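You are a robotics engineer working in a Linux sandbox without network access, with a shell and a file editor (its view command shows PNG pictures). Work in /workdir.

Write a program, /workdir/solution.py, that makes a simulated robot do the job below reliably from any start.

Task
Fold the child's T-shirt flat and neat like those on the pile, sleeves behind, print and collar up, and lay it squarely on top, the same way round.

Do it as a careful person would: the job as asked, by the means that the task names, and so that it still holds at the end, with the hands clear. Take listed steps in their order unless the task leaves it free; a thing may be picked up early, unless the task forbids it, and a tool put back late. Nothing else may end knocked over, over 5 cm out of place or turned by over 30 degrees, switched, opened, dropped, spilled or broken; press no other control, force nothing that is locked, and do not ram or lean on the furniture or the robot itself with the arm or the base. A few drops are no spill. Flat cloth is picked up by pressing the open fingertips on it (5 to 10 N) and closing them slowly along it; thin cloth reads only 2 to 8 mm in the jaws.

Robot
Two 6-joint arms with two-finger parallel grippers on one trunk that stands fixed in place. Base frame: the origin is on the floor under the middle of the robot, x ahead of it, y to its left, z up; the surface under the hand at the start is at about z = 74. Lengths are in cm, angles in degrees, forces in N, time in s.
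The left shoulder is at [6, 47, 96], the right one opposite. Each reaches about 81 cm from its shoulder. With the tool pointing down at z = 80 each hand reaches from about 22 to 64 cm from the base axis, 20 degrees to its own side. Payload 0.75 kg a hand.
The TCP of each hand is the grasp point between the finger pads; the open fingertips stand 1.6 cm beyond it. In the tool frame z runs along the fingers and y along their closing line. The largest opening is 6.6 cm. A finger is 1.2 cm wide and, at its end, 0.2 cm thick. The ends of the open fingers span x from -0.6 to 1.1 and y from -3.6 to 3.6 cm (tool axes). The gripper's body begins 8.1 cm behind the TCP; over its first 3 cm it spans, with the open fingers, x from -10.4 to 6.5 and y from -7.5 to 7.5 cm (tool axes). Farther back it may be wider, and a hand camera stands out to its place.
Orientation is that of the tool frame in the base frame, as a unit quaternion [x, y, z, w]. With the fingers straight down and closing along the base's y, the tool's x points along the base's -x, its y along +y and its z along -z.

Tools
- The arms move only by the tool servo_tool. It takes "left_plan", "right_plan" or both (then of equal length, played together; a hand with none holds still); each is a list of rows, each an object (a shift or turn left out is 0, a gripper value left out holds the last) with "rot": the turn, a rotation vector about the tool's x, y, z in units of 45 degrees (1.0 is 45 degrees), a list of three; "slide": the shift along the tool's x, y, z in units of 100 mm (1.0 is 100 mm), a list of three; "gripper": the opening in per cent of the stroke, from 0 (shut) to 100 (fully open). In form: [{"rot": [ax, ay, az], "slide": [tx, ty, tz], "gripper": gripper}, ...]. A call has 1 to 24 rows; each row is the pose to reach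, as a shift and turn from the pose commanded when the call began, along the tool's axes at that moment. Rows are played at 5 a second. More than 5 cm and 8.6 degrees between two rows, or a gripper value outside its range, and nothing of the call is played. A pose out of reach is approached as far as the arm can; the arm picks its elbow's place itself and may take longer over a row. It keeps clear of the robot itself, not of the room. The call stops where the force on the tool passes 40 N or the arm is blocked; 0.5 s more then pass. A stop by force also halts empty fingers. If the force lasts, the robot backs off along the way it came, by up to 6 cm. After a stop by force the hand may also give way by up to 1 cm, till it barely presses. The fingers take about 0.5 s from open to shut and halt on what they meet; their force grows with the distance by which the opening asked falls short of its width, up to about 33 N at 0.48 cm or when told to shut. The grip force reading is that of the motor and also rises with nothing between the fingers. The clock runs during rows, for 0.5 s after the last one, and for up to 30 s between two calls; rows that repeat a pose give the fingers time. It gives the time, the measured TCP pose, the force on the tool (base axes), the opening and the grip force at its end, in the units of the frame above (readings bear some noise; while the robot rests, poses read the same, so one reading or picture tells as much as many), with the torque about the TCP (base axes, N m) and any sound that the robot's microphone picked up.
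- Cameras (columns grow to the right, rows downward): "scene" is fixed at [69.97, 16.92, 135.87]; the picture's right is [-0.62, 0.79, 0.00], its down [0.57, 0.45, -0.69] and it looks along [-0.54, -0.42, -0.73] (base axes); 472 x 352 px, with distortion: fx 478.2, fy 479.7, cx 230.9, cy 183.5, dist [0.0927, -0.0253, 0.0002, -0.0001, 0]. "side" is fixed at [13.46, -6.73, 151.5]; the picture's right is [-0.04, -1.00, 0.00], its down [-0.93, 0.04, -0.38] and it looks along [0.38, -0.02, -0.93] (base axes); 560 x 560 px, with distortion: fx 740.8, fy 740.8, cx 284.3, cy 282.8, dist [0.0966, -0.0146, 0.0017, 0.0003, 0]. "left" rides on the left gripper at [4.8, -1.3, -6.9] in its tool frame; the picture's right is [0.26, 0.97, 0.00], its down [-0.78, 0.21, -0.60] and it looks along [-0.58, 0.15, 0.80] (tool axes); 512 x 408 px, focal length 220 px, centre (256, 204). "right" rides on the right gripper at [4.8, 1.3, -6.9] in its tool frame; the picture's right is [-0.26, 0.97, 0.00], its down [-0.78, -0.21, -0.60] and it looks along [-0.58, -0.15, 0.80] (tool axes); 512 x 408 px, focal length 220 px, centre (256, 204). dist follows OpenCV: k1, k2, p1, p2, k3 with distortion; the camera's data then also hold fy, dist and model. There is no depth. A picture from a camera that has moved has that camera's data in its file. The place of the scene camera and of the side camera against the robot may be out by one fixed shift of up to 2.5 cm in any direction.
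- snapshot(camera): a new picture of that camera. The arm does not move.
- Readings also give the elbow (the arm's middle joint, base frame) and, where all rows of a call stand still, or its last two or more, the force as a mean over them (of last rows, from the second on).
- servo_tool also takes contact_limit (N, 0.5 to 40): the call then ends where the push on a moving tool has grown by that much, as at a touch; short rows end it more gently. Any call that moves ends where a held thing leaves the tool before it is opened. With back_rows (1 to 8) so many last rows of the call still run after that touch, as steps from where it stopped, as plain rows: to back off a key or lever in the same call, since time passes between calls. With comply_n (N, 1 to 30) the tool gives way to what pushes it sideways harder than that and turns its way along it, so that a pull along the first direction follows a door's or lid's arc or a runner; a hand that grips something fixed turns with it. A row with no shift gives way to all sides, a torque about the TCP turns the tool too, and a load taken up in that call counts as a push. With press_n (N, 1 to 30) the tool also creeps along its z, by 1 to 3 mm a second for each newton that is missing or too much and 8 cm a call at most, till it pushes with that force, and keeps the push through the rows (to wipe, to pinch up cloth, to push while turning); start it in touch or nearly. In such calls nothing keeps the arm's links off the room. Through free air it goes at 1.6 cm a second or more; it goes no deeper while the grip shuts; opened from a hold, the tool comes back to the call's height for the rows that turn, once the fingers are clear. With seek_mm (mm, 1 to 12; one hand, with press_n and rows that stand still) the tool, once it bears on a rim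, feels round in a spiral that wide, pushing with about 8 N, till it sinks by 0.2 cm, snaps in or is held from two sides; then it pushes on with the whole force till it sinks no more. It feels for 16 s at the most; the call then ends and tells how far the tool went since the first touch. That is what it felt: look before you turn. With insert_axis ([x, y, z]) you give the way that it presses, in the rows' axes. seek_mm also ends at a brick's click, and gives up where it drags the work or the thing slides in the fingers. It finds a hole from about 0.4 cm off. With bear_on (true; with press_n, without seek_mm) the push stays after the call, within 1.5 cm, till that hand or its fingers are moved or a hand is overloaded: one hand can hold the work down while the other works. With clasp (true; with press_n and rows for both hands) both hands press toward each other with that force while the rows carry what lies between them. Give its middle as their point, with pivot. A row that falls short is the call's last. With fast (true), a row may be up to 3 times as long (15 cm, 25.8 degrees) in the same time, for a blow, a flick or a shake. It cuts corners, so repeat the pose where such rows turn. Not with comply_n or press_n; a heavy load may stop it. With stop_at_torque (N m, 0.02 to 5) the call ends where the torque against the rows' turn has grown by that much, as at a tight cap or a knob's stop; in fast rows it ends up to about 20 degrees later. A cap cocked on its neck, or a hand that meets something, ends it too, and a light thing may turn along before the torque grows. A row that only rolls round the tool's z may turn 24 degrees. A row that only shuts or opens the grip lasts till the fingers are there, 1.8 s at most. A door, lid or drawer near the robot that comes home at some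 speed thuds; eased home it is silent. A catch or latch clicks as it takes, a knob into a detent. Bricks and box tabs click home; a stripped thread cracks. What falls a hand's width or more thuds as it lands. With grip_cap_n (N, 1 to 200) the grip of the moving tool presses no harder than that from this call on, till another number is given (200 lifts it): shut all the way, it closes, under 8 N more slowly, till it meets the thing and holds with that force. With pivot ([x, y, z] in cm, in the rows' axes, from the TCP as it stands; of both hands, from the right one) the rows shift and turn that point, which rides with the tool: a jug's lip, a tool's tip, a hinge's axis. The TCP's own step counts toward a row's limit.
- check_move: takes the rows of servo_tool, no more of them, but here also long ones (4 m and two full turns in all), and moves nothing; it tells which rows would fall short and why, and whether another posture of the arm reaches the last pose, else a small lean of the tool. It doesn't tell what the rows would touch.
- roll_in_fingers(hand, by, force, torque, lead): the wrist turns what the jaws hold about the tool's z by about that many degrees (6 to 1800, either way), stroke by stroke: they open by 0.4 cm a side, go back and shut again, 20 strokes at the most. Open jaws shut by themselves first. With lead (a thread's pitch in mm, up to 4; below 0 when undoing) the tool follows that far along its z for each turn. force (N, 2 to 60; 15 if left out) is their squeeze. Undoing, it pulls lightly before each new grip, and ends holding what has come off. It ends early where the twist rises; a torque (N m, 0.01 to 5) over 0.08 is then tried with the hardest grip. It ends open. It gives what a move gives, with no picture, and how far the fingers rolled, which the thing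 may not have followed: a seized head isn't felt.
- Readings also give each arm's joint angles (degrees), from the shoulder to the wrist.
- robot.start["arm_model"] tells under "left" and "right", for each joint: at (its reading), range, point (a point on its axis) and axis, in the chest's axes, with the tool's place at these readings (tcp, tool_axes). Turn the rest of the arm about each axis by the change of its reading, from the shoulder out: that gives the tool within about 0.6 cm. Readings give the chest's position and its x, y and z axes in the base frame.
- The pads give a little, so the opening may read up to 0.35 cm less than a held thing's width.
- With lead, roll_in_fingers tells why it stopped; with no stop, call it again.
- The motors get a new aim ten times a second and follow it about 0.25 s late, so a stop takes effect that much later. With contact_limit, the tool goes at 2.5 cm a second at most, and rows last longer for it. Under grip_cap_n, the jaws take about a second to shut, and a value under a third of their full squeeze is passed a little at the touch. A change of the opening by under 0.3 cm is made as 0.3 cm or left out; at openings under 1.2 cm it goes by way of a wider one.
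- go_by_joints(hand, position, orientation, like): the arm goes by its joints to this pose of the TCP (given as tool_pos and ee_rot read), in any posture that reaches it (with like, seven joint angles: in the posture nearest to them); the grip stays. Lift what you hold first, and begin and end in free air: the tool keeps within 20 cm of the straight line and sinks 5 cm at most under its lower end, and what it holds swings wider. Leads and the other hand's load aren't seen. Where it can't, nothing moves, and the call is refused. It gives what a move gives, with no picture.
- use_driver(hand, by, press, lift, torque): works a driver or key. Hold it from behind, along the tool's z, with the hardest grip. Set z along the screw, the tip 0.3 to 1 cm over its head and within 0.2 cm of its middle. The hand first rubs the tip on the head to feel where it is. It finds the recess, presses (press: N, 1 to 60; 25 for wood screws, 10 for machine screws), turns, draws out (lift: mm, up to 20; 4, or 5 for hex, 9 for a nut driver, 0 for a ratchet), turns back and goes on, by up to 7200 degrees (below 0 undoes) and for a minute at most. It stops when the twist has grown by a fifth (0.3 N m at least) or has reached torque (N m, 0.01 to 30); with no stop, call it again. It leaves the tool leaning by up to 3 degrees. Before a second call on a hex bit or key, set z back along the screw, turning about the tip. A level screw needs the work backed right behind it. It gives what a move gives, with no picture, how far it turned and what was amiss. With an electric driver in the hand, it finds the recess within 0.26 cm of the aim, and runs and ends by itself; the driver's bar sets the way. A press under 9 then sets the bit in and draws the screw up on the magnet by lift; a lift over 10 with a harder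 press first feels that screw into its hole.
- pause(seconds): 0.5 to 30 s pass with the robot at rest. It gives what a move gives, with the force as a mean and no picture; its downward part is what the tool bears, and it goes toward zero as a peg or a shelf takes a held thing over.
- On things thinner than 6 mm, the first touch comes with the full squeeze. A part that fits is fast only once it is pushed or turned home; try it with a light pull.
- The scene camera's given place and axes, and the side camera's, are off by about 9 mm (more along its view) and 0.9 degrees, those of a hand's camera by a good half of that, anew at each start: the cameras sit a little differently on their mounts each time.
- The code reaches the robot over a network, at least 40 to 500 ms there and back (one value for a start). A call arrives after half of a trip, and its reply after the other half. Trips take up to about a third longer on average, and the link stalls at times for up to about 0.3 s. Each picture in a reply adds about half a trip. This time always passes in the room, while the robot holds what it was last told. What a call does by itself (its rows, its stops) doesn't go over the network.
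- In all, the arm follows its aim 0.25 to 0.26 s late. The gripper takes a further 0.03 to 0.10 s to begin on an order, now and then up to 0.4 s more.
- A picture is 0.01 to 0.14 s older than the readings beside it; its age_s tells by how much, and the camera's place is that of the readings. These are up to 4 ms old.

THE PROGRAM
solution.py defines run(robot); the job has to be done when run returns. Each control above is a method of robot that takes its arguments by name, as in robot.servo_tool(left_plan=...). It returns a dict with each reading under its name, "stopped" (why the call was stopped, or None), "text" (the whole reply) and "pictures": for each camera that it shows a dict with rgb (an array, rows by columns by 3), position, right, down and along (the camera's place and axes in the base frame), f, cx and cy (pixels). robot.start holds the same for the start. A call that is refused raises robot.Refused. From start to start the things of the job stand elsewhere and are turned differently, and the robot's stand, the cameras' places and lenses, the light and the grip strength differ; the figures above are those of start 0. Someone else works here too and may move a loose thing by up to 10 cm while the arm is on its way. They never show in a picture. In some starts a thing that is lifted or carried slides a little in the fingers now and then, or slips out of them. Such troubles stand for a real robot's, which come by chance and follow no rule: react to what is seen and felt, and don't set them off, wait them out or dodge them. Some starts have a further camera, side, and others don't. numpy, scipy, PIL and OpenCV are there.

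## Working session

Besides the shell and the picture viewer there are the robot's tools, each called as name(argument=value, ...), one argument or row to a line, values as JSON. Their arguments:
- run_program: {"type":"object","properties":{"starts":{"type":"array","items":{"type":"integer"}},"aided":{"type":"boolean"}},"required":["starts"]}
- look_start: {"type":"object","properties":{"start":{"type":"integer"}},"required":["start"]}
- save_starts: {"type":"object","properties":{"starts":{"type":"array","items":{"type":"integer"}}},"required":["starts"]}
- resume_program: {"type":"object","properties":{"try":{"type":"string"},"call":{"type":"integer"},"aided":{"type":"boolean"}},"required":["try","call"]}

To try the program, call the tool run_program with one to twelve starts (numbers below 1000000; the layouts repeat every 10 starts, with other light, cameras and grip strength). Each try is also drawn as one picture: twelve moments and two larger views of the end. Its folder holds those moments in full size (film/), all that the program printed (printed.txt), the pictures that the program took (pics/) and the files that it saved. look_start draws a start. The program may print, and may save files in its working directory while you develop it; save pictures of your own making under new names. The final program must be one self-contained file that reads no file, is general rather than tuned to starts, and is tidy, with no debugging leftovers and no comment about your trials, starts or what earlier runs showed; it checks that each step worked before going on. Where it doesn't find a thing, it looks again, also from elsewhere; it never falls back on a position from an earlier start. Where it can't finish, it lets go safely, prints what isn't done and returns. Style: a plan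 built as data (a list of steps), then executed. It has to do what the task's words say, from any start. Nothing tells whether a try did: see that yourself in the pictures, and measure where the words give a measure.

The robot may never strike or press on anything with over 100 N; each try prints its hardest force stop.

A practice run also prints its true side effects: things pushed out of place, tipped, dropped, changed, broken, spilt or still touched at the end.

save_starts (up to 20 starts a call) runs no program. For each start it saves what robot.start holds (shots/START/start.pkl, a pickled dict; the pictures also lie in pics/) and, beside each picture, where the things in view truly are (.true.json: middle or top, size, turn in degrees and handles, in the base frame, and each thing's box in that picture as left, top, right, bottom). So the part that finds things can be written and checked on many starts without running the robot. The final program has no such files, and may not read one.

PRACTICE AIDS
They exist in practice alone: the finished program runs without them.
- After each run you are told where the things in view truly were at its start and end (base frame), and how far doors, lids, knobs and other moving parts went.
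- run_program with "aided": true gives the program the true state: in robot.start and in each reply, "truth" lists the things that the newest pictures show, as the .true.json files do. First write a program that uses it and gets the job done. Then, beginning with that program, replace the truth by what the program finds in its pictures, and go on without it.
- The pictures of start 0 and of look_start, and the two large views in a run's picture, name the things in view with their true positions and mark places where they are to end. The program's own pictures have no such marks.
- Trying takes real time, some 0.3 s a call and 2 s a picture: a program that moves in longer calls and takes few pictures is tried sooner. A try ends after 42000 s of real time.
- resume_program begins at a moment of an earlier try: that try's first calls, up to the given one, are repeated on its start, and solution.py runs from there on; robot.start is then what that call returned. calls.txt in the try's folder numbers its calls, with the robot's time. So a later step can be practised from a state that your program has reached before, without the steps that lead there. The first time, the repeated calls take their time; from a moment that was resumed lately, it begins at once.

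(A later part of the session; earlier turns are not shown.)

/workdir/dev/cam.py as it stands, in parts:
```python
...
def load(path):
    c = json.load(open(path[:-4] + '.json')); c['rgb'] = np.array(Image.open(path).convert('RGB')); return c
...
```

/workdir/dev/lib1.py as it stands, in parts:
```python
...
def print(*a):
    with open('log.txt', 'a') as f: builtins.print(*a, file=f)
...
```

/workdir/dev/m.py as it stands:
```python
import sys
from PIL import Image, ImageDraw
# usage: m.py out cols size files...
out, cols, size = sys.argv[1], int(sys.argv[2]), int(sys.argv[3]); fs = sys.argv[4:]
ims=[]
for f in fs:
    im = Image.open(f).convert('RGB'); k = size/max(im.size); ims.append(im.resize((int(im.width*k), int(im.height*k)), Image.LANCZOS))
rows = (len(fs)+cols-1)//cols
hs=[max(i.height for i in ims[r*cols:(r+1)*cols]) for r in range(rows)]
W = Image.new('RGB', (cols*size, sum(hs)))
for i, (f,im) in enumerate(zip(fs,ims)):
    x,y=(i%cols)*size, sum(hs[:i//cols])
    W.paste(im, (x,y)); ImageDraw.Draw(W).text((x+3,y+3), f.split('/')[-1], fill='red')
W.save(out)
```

View /workdir/v/a.png

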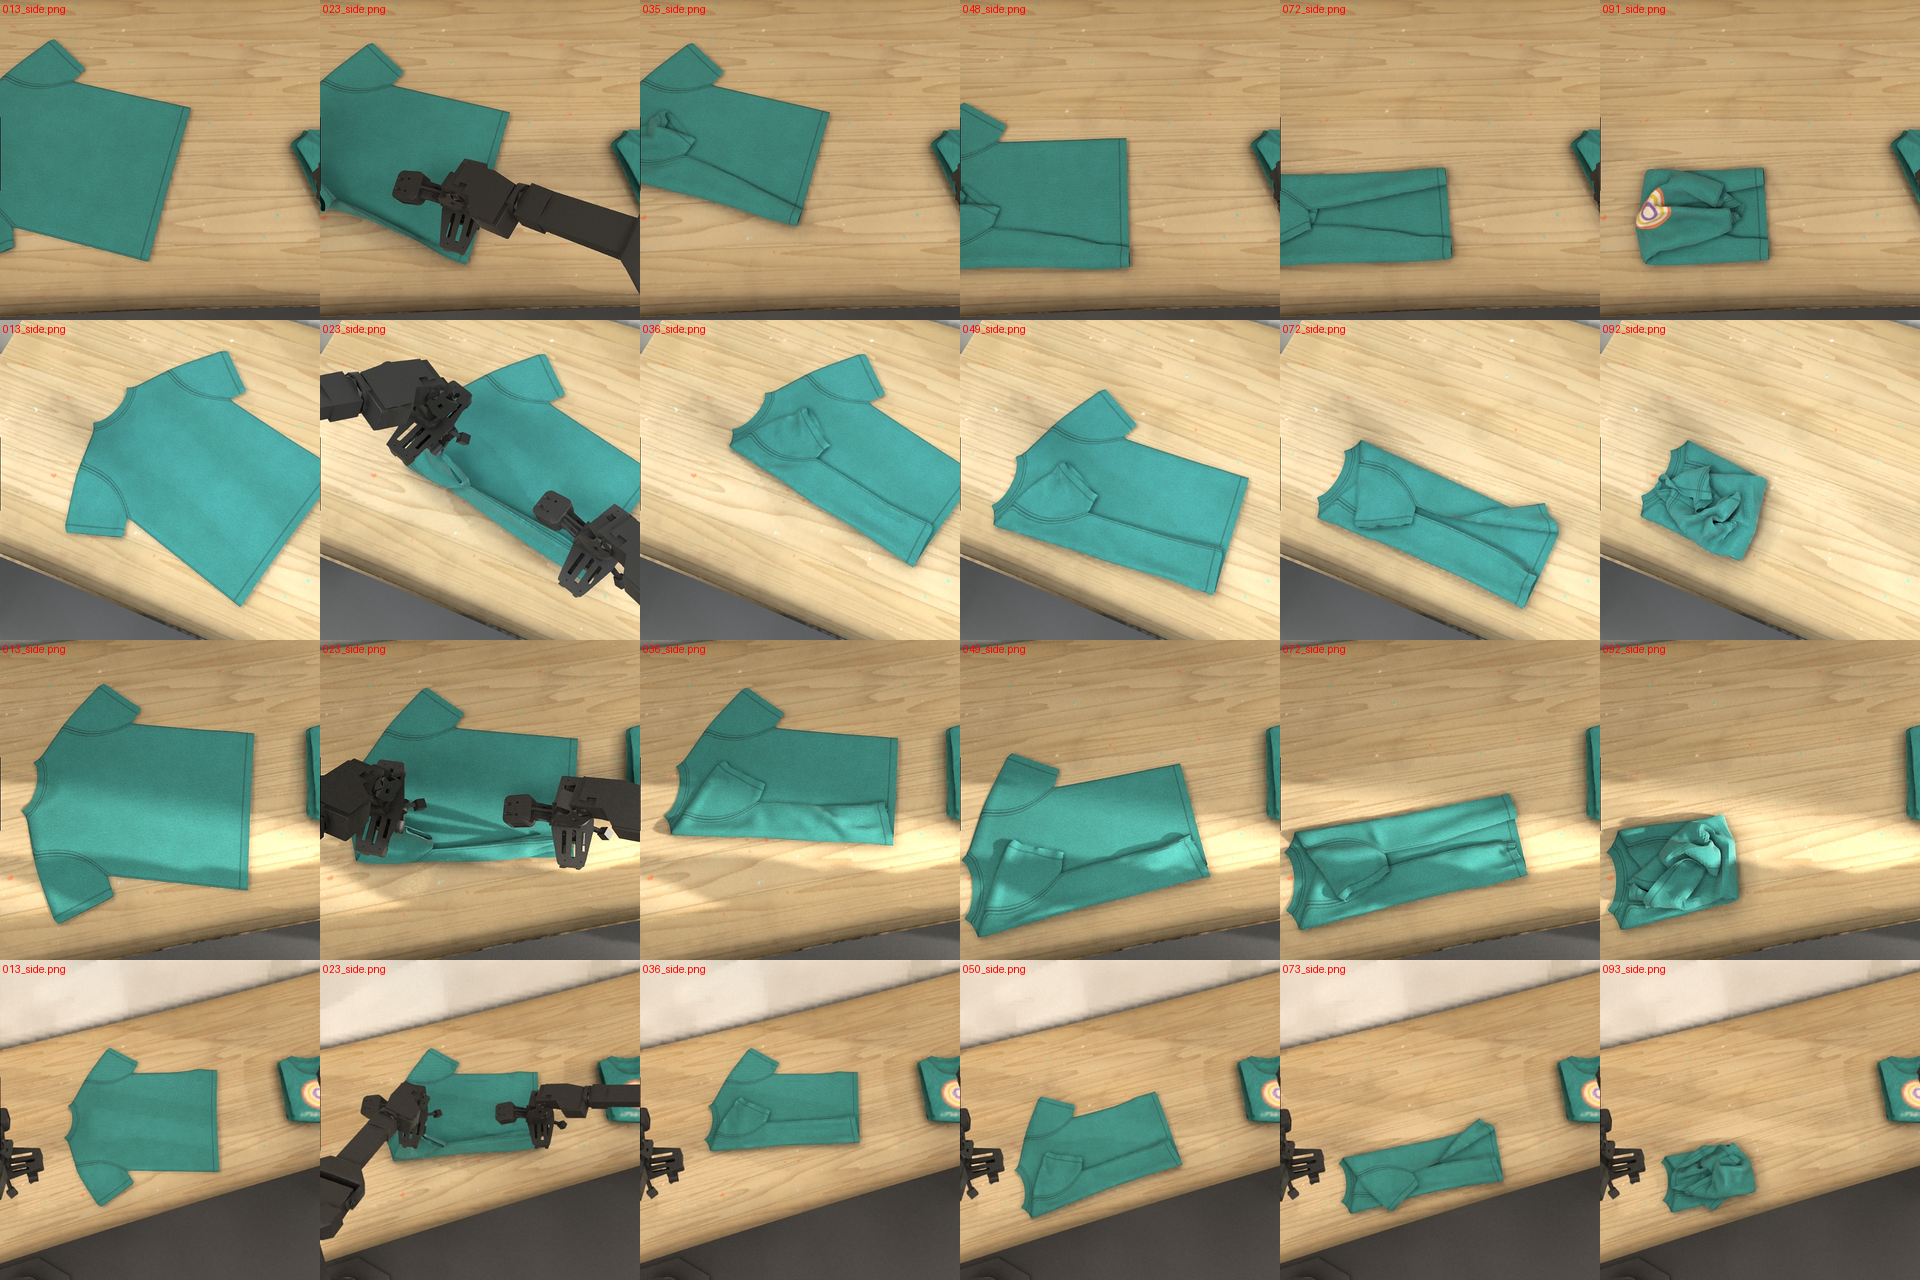

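View /workdir/v/b.png

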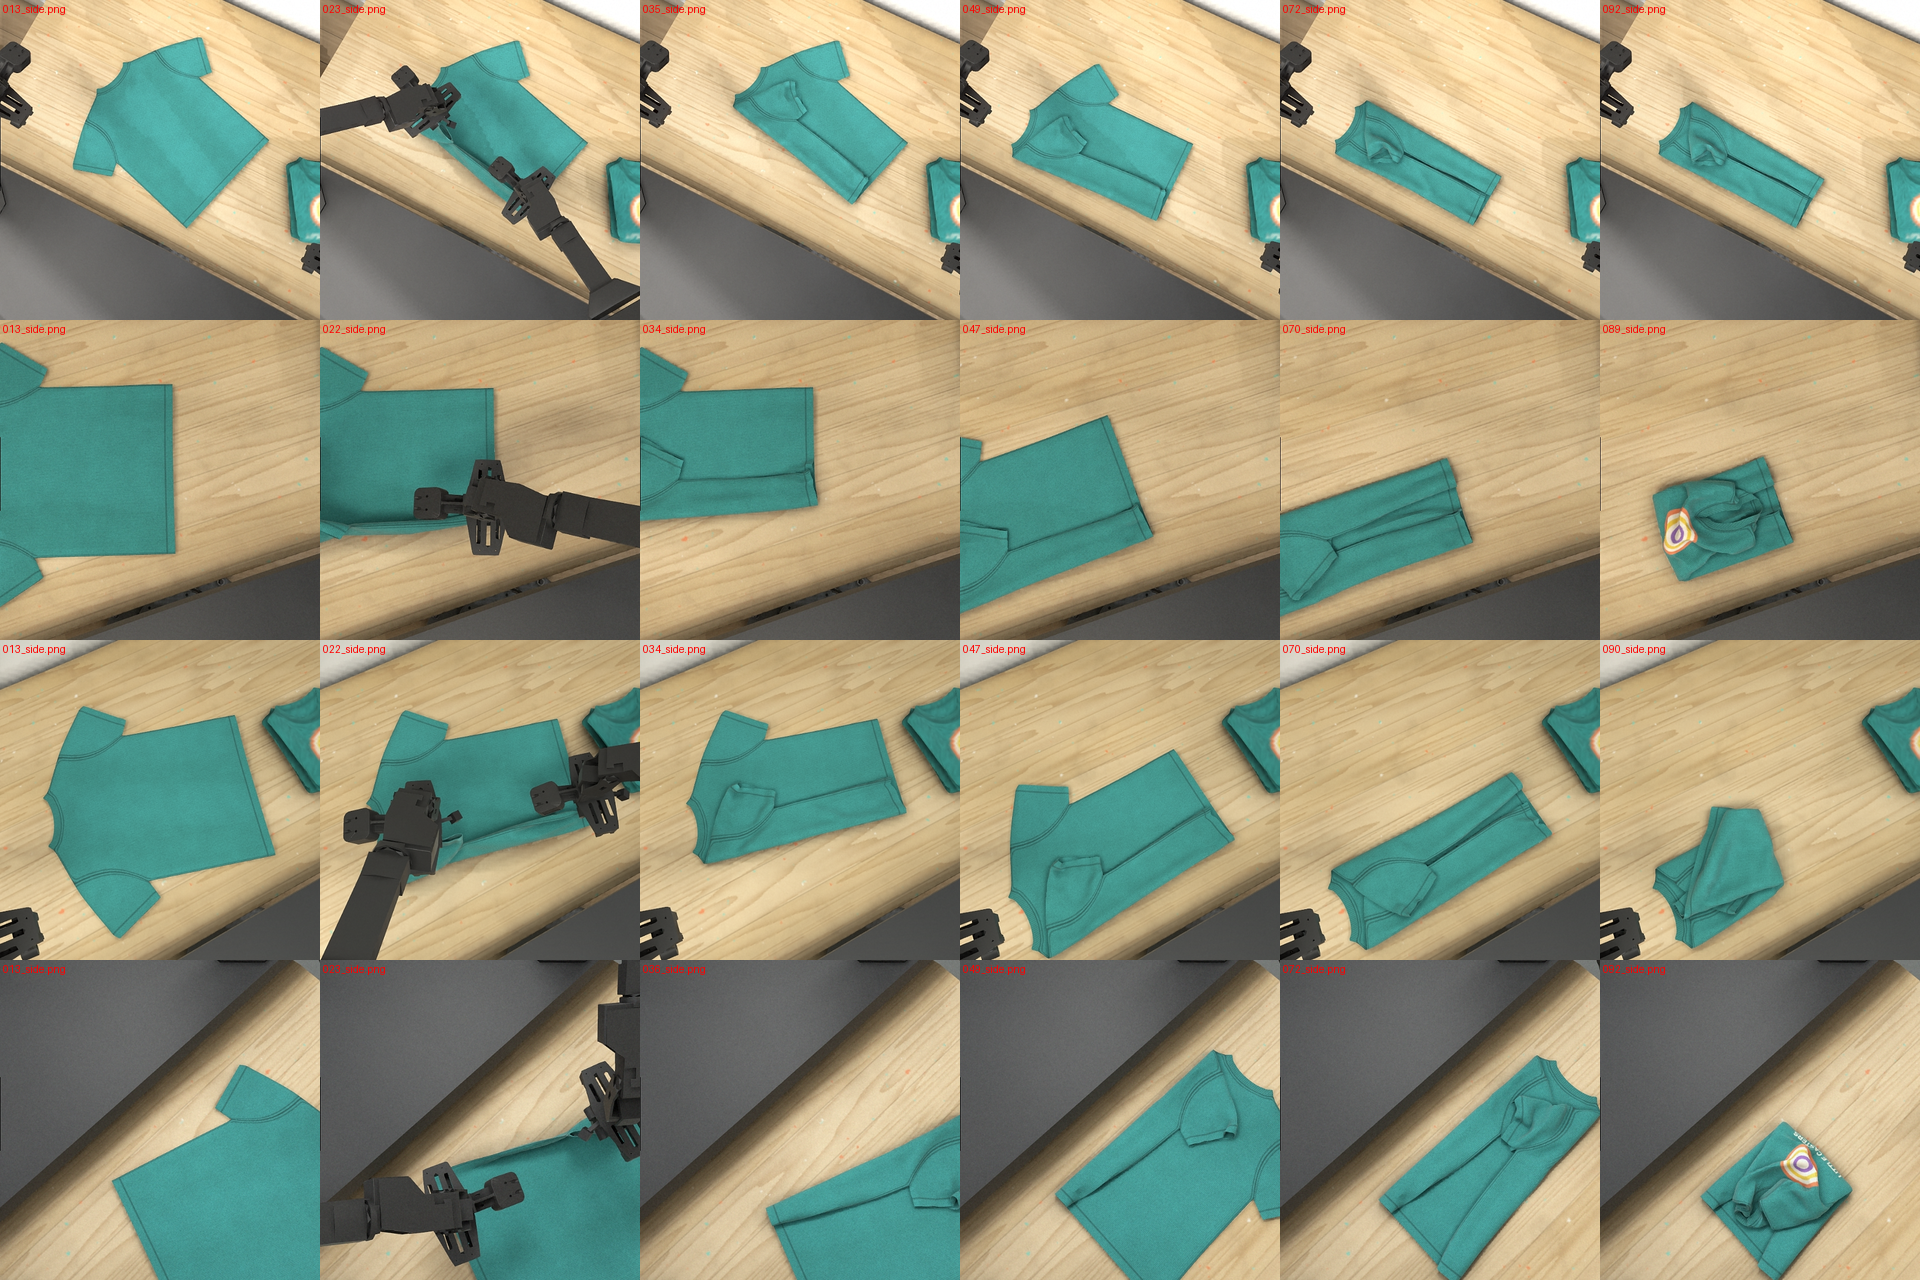

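```bash
cd /workdir; grep -v TRUTH runs/006_start1/log.txt | awk '/^\[/{printf "\n%s", $0; next}{printf " |%s", $0}' | sed 's/  */ /g; s/re=\[[^]]*\]//g' | cut -c1-260 | sed -n '2,200p' | grep -E "slide|pinch|arc|steer|release|down"; for s in 0 2 3 4 5 8 9; do echo $s $(grep -A2 -E "arc1" runs/006_start$s/log.txt | grep -o "w=[0-9.]*") '|' $(grep -A2 -E "arc2" runs/006_start$s/log.txt | grep -o "w=[0-9.]*"); done
python3 dev/m.py v/a.png 4 400 runs/006_start{1,3}/pics/05[5-8]_right.png runs/006_start{1,3}/pics/06[4-6]_right.png runs/006_start{1,3,8,0}/pics/0[78][0-9]_scene.png
```

```text
[3] down real=30 t=4.2 | l p=[55.65 28.86 74.38] e=[ 0.39 -0.07 0.53]  F=[3.1, -1.5, 4.9] w=0.0 g=25.8 | r p=[26.06 1.08 74.37] e=[0.44 0.24 0.73]  F=[0.9, 1.1, 4.7] w=0.0 g=25.6
[4] slide real=385 t=9.7 | l p=[38.46 29.11 74.26] e=[1.5 0.04 0.41]  F=[10.7, -1.6, 9.2] w=0.0 g=25.3 | r p=[56.12 -8.26 74.45] e=[-0.5 0.69 0.81]  F=[-8.1, -4.8, 6.2] w=0.0 g=26.0
[14] down real=24 t=22.0 | l p=[27.61 26.74 74.26] e=[ 0.71 -0.3 0.38]  F=[1.7, -1.4, 8.6] w=4.28 g=0.1 | r p=[26.42 -3.97 74.38] e=[0.47 0.33 0.9 ]  F=[1.7, 1.3, 4.7] w=4.2 g=0.1
[15] pinch real=163 t=24.5 | l p=[29.17 27.08 74.25] e=[ 0.15 -0.28 0.37]  F=[-8.5, 4.1, 10.9] w=0.31 g=9.3 | r p=[27.57 -4.02 74.28] e=[-0.43 0.89 0.8 ]  F=[-7.2, -7.1, 10.3] w=0.27 g=14.8
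[18] arc1 real=153 t=27.2 | l p=[41.62 24.05 83.62] e=[-0.12 -0.04 0.01]  F=[-9.4, 5.2, -0.1] w=0.29 g=7.8 | r p=[33.99 -6.52 77.74] e=[-0.22 -0.24 -1.23]  F=[-2.3, -3.7, -3.5] w=0.27 g=14.5
[21] arc2 real=156 t=30.0 | l p=[54.32 20.78 75.28] e=[-0.15 -0.04 0.08]  F=[-14.0, 7.9, 4.2] w=0.27 g=7.9 | r p=[40.24 -7.48 74.93] e=[-0.17 0.17 -0.27]  F=[-6.7, -8.3, 4.7] w=0.27 g=14.5
[22] steer real=62 t=30.8 | l p=[54.54 20.78 75.13] e=[-0.08 -0.08 0.01]  F=[-14.6, 6.5, 3.8] w=0.27 g=7.7 | r p=[40.32 -7.5 74.91] e=[-0.26 0.32 -0.56]  F=[-7.8, -7.6, 2.7] w=0.27 g=14.6
[25] release real=139 t=33.8 | l p=[57.97 18.09 80.53] e=[-0.01 0.2 -1.59]  F=[19.9, -10.7, -4.3] w=2.93 g=0.1 | r p=[44.6 -9.2 80.32] e=[-0.28 -0.11 -2.15]  F=[4.1, 4.0, -6.0] w=2.93 g=0.1
[33] down real=35 t=43.5 | l p=[44.79 25.6 74.48] e=[ 0.64 -0.1 0.7 ]  F=[3.2, -0.1, 5.4] w=0.0 g=25.7 | r p=[36.8 -5.17 74.45] e=[0.42 0.47 1.11]  F=[2.1, 1.5, 8.4] w=0.0 g=25.0
[34] slide real=163 t=46.8 | l p=[28.81 29.48 74.4 ] e=[ 1.43 -0.66 0.62]  F=[9.4, -5.6, 10.1] w=0.0 g=25.9 | r p=[30.38 -2.98 74.42] e=[1.58 0.27 1.08]  F=[2.2, -2.2, 9.4] w=0.0 g=25.1
[44] down real=13 t=58.0 | l p=[58.67 25.1 74.29] e=[0.6 0.02 0.43]  F=[4.6, -1.6, 4.6] w=4.3 g=0.1 | r p=[52.05 -4.82 74.65] e=[0.68 0.15 1.17]  F=[8.6, 7.2, 9.2] w=4.45 g=0.6
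[45] pinch real=79 t=60.5 | l p=[57.3 25.66 74.22] e=[ 1.2 -0.25 0.36]  F=[16.4, -6.2, 8.8] w=0.34 g=33.4 | r p=[50.69 -4.81 74.29] e=[1.46 0.23 0.82]  F=[13.5, 10.1, 7.1] w=0.0 g=26.1
[48] arc1 real=84 t=63.3 | l p=[43.82 26.11 82.46] e=[ 0.37 0.03 -1.5 ]  F=[11.7, -5.8, -3.8] w=0.34 g=32.7 | r p=[43.32 -5.08 76.82] e=[ 0.14 -0.1 -2.37]  F=[15.3, 18.0, -5.6] w=0.0 g=26.4
[51] arc2 real=74 t=66.0 | l p=[31.39 26.16 75.44] e=[ 0.59 -0.08 -0.46]  F=[2.4, -1.0, 4.8] w=0.34 g=33.1 | r p=[37.81 -4.73 74.76] e=[ 0.61 0.13 -0.84]  F=[4.5, 6.3, 0.5] w=0.0 g=25.7
[52] steer real=44 t=67.1 | l p=[30.72 26.39 75.3 ] e=[ 0.5 0.07 -1.06]  F=[8.2, -5.6, -6.5] w=0.34 g=33.1 | r p=[36.81 -5.17 74.56] e=[ 0.22 -0.17 -1.88]  F=[11.3, 14.1, -5.1] w=0.0 g=26.0
[55] release real=74 t=70.1 | l p=[26.39 24.7 81.9 ] e=[ 0.17 0.4 -1.46]  F=[-1.2, 1.4, -7.8] w=3.01 g=0.2 | r p=[32.35 -5.36 81.23] e=[ 0.24 -0.21 -2.21]  F=[1.2, 0.7, -7.2] w=3.0 g=0.1
[63] down real=15 t=81.7 | l p=[35.91 -6.84 74.65] e=[1.01 0.07 0.89]  F=[2.7, -4.1, 9.3] w=4.33 g=0.4
[64] pinch real=73 t=84.2 | l p=[35.58 -5.58 74.45] e=[ 0.75 -0.82 0.7 ]  F=[8.2, -14.5, 8.9] w=0.25 g=13.1
[66] arc1 real=83 t=87.1 | l p=[34.92 14.52 88.23] e=[ 0.39 -0.01 -1.51]  F=[9.7, -10.4, -1.3] w=0.24 g=12.3
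[69] arc2 real=77 t=90.3 | l p=[35.04 33.43 76.04] e=[ 0.77 -0.32 -0.36]  F=[2.4, -2.1, 4.6] w=0.25 g=12.7
[70] steer real=24 t=91.2 | l p=[33.93 33.94 75.65] e=[ 0.44 -0.14 -1.11]  F=[8.1, -4.5, -5.8] w=0.25 g=12.7
[72] release real=39 t=93.9 | l p=[33.4 38.42 82.41] e=[ 0.04 -0.14 -1.35]  F=[-0.6, 0.4, -7.4] w=2.95 g=0.0
0 w=0.22 w=0.0 w=0.29 w=0.03 w=0.17 | w=0.22 w=0.0 w=0.29 w=0.03 w=0.17
2 w=0.3 w=0.3 w=0.2 w=0.0 w=0.17 | w=0.3 w=0.3 w=0.2 w=0.0 w=0.17
3 w=0.28 w=0.29 w=0.22 w=0.02 w=0.18 | w=0.28 w=0.29 w=0.22 w=0.02 w=0.18
4 w=0.26 w=0.14 w=0.14 w=0.0 w=0.0 | w=0.26 w=0.14 w=0.14 w=0.0 w=0.0
5 w=0.23 w=0.16 w=0.41 w=0.0 w=0.22 | w=0.25 w=0.16 w=0.41 w=0.0 w=0.22
8 w=0.34 w=0.42 w=0.38 w=0.0 w=0.23 | w=0.34 w=0.42 w=0.4 w=0.0 w=0.23
9 w=0.27 w=0.0 w=0.16 w=0.0 w=0.27 | w=0.27 w=0.0 w=0.16 w=0.0 w=0.27
```

View /workdir/v/a.png

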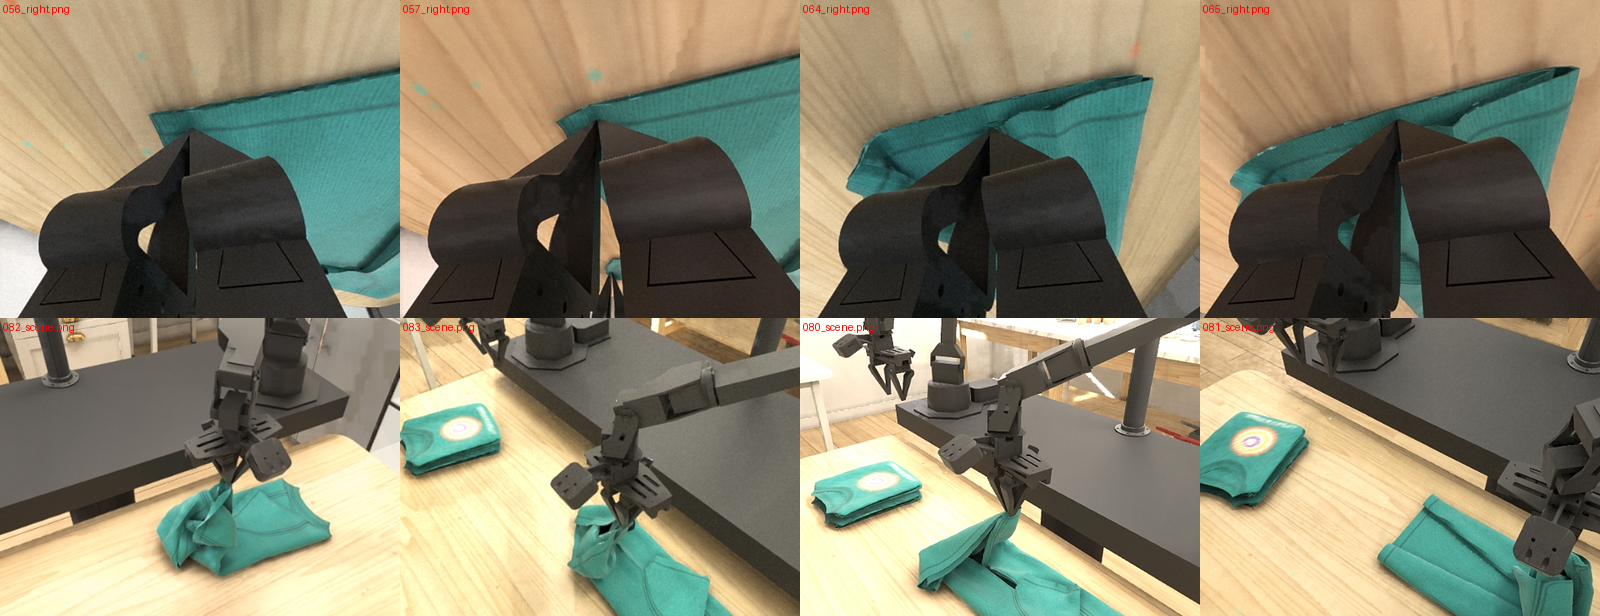

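```bash
cd /workdir/dev; cat > kin.py <<'E'
import numpy as np, cv2, pickle
from scipy.spatial.transform import Rotation as Rot
np.set_printoptions(linewidth=200, suppress=True, precision=2)
J = [0, 1, 3, 4, 5, 6]
class Ch:
    def __init__(s, m, chest):
        s.ax = np.array(m['axis'])[J]; s.ax /= np.linalg.norm(s.ax, axis=1)[:, None]; s.pt = np.array(m['point'])[J] + chest; s.at = np.array(m['at'])[J]; s.p = np.array(m['tcp']) + chest; s.R = np.array(m['tool_axes'])
    def fk(s, q):
        R, t, ax, pt = np.eye(3), np.zeros(3), [], []
        for a, p, e in zip(s.ax, s.pt, np.radians(q - s.at)):
            ax.append(R @ a); pt.append(R @ p + t); Q = cv2.Rodrigues(a * e)[0]; t = t + R @ (p - Q @ p); R = R @ Q
        return np.array(ax), np.array(pt), R @ s.p + t, R @ s.R.T
if __name__ == '__main__':
    rows = []
    for k in (2, 4, 6, 13, 19):
        c = pickle.load(open(f'../runs/005_start{k}/cal.pkl', 'rb')); st = c['start']
        if k == 2: print(st['arm_model']['left'])
        prev = {h: np.array(st[h + '_joint angles'])[J] for h in ('left', 'right')}; E = []
        for d in c['data']:
            h = d['hand']; ch = Ch(st['arm_model'][h], np.array(st['chest position'])); q = np.array(d['q'])[J]
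            ax, pt, p, R = ch.fk(q); Rm = Rot.from_quat(d['rot']); E.append(np.r_[p - d['pos'], (Rot.from_matrix(R) * Rm.inv()).as_rotvec(degrees=True)])
            C = Rot.from_quat(d['cmd'][1]); pc = d['cmd'][0] - C.apply([0, 0, 1.6])
            Jm = np.vstack([np.cross(ax, p - pt).T, ax.T]); dq = np.degrees(np.linalg.solve(Jm, np.r_[pc - d['pos'], (C * Rm.inv()).as_rotvec()]))
            if abs(dq).max() < 3: rows.append((k, h, dq, q - prev[h]))
            prev[h] = q
        print(k, 'fk err', np.mean(E, 0), np.std(E, 0))
    for k in (2, 4, 6, 13, 19):
      for h in ('left', 'right'):
        r = [x for x in rows if x[0] == k and x[1] == h]
        if len(r) < 8: continue
        D = np.array([x[2] for x in r]); S = np.sign([x[3] for x in r]); out = []
        for j in range(6):
            X = np.c_[S[:, j], np.ones(len(S))]; b = np.linalg.lstsq(X, D[:, j], rcond=None)[0]; out.append([*b, np.std(D[:, j] - X @ b)])
        out = np.array(out); print(k, h[0], len(r), 'fric', out[:, 0], 'bias', out[:, 1], 'sd', out[:, 2])
E
python3 kin.py; for s in 0 1 4 9; do grep -A2 -E "pinch" ../runs/006_start$s/log.txt | grep -E "^ +[lr] " | sed 's/  */ /g' | cut -c1-150; echo; done
```

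```text
{'at': [40.45, 6.98, 0.0, 91.18, -0.02, 82.69, 40.37], 'range': [[-175.0, 175.0], [-104.0, 70.0], [0.0, 0.0], [2.0, 178.0], [-175.0, 175.0], [-105.0, 126.0], [-175.0, 175.0]], 'point': [[6.0, 47.0, -4.81], [6.0, 47.0, 0.0], [6.0, 47.0, 0.0], [13.27, 40.8, 29.05], [28.34, 27.96, 26.21], [35.87, 21.53, 24.79], [35.76, 21.64, 14.32]], 'axis': [[0.0, 0.0, -1.0], [0.6488, 0.761, 0.0], [0.0, 0.0, 0.0], [0.6488, 0.761, 0.0], [-0.7533, 0.6422, 0.142], [0.6488, 0.7609, 0.0004], [0.011, -0.01, 0.9999]], 'slides': [False, False, False, False, False, False, False], 'tcp': [35.66, 21.73, 4.82], 'tool_axes': [[-0.9999, 0.0006, 0.0102], [0.0007, 1.0, 0.01], [-0.0102, 0.01, -0.9999]]}
2 fk err [-0.01 -0.   -0.    0.02  0.01  0.01] [0.02 0.03 0.04 0.06 0.05 0.05]
4 fk err [ 0.02 -0.01  0.01 -0.   -0.    0.01] [0.02 0.03 0.03 0.05 0.07 0.07]
6 fk err [-0.01  0.   -0.01  0.    0.    0.02] [0.02 0.02 0.03 0.07 0.05 0.05]
13 fk err [ 0.02  0.01  0.01 -0.   -0.01 -0.01] [0.03 0.02 0.04 0.06 0.08 0.07]
19 fk err [-0.    0.01 -0.01  0.02 -0.01  0.  ] [0.03 0.03 0.04 0.07 0.06 0.05]
2 l 14 fric [0.12 0.57 0.56 0.22 0.33 0.27] bias [-0.06 -0.19  0.03  0.04 -0.27 -0.08] sd [0.17 0.57 0.61 0.35 0.26 0.23]
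4 r 16 fric [-0.09  0.62 -0.07  0.29  0.35  0.15] bias [ 0.12 -0.1  -0.32 -0.25  0.03  0.14] sd [0.25 0.41 0.63 0.37 0.35 0.23]
6 l 16 fric [-0.02  0.64  0.21  0.01  0.15  0.29] bias [ 0.06 -0.22 -0.33 -0.23 -0.04  0.09] sd [0.19 0.53 0.68 0.35 0.36 0.22]
6 r 16 fric [-0.01  0.64  0.13  0.19  0.03  0.2 ] bias [-0.12 -0.66  0.18  0.29 -0.33 -0.14] sd [0.12 0.64 0.64 0.23 0.35 0.18]
13 l 16 fric [-0.01  0.55  0.15  0.08  0.27  0.18] bias [ 0.02 -0.46  0.14 -0.2  -0.25  0.08] sd [0.09 0.51 0.5  0.27 0.27 0.17]
13 r 16 fric [ 0.02  0.73 -0.03 -0.04  0.41  0.28] bias [-0.03 -0.31 -0.18  0.12  0.02 -0.11] sd [0.1  0.47 0.46 0.18 0.17 0.16]
 l p=[29.77 25.75 74.09] e=[ 0.13 -0.48 0.25] re=[-0.9 -0.5 -0.2] F=[-6.7, 4.4, 11.1] w=0.22 g=11.4
 r p=[28.66 -4.02 74.03] e=[-0.12 0.51 -0.08] re=[ 0.3 -0.8 0.8] F=[-7.2, -9.6, 9.6] w=0.0 g=25.8
 l p=[57.28 21.81 74.06] e=[ 1.31 -0.18 -0.07] re=[-1.4 -1.4 0.5] F=[15.7, -6.0, 9.9] w=0.29 g=5.7
 r p=[50.01 -7.83 74.07] e=[1.58 0.04 0.47] re=[ 0.8 -1.8 -0.2] F=[16.6, 11.8, 8.3] w=0.0 g=0.1
 l p=[34.64 31.12 74.04] e=[ 0.6 -0.08 0.24] re=[-1.3 -0.5 0.3] F=[-4.8, 5.4, 10.1] w=0.27 g=3.8

 l p=[29.17 27.08 74.25] e=[ 0.15 -0.28 0.37] re=[-0.4 -1. -0.2] F=[-8.5, 4.1, 10.9] w=0.31 g=9.3
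 r p=[27.57 -4.02 74.28] e=[-0.43 0.89 0.8 ] re=[ 1.2 -0.4 0.5] F=[-7.2, -7.1, 10.3] w=0.27 g=14.8
 l p=[57.3 25.66 74.22] e=[ 1.2 -0.25 0.36] re=[-0.9 -1.7 0.2] F=[16.4, -6.2, 8.8] w=0.34 g=33.4
 r p=[50.69 -4.81 74.29] e=[1.46 0.23 0.82] re=[ 1.3 -1.2 -0.2] F=[13.5, 10.1, 7.1] w=0.0 g=26.1
 l p=[35.58 -5.58 74.45] e=[ 0.75 -0.82 0.7 ] re=[-1.2 -1.2 0.1] F=[8.2, -14.5, 8.9] w=0.25 g=13.1

 l p=[27.57 26.03 74.31] e=[ 0.06 -0.29 0.41] re=[-0.4 -0.6 -0.4] F=[-7.2, 4.2, 10.8] w=0.26 g=13.3
 r p=[26.33 -4.03 74.12] e=[-0.12 0.88 0.55] re=[ 1.1 -0.6 0.5] F=[-6.8, -7.5, 8.8] w=0.14 g=32.9
 l p=[58.05 24.62 74.31] e=[ 1.17 -0.1 0.46] re=[-0.8 -1.6 0.5] F=[15.8, -6.7, 8.9] w=0.14 g=32.9
 r p=[50.7 -5.01 74.28] e=[1.42 0.31 0.71] re=[ 1.2 -1.2 -0.5] F=[14.0, 11.7, 7.7] w=0.0 g=25.5
 l p=[34.95 -6.32 74.61] e=[ 0.45 -1.01 0.77] re=[-1.1 -1.3 0.1] F=[7.5, -16.2, 8.0] w=0.0 g=25.5

 l p=[28.45 23.62 74.19] e=[-0.01 -0.46 0.4 ] re=[-0.6 -0.6 -0.5] F=[-7.5, 3.9, 10.8] w=0.27 g=6.8
 r p=[26.84 -4.8 74. ] e=[-0.43 0.64 0.5 ] re=[ 0.8 -0.3 0.1] F=[-5.5, -6.7, 10.1] w=0.0 g=24.5
 l p=[56.86 20.07 74.2 ] e=[0.95 0. 0.44] re=[-0.8 -1.4 0.7] F=[14.4, -6.9, 9.0] w=0.16 g=31.3
 r p=[50.25 -7.98 74.1 ] e=[1.19 0.37 0.44] re=[ 1.3 -1.1 -0.3] F=[15.1, 9.9, 9.5] w=0.2 g=0.5
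 l p=[34.56 30.79 74.16] e=[0.35 0.11 0.43] re=[-0.5 -0.7 0.3] F=[-5.0, 5.5, 9.3] w=0.27 g=6.5
```

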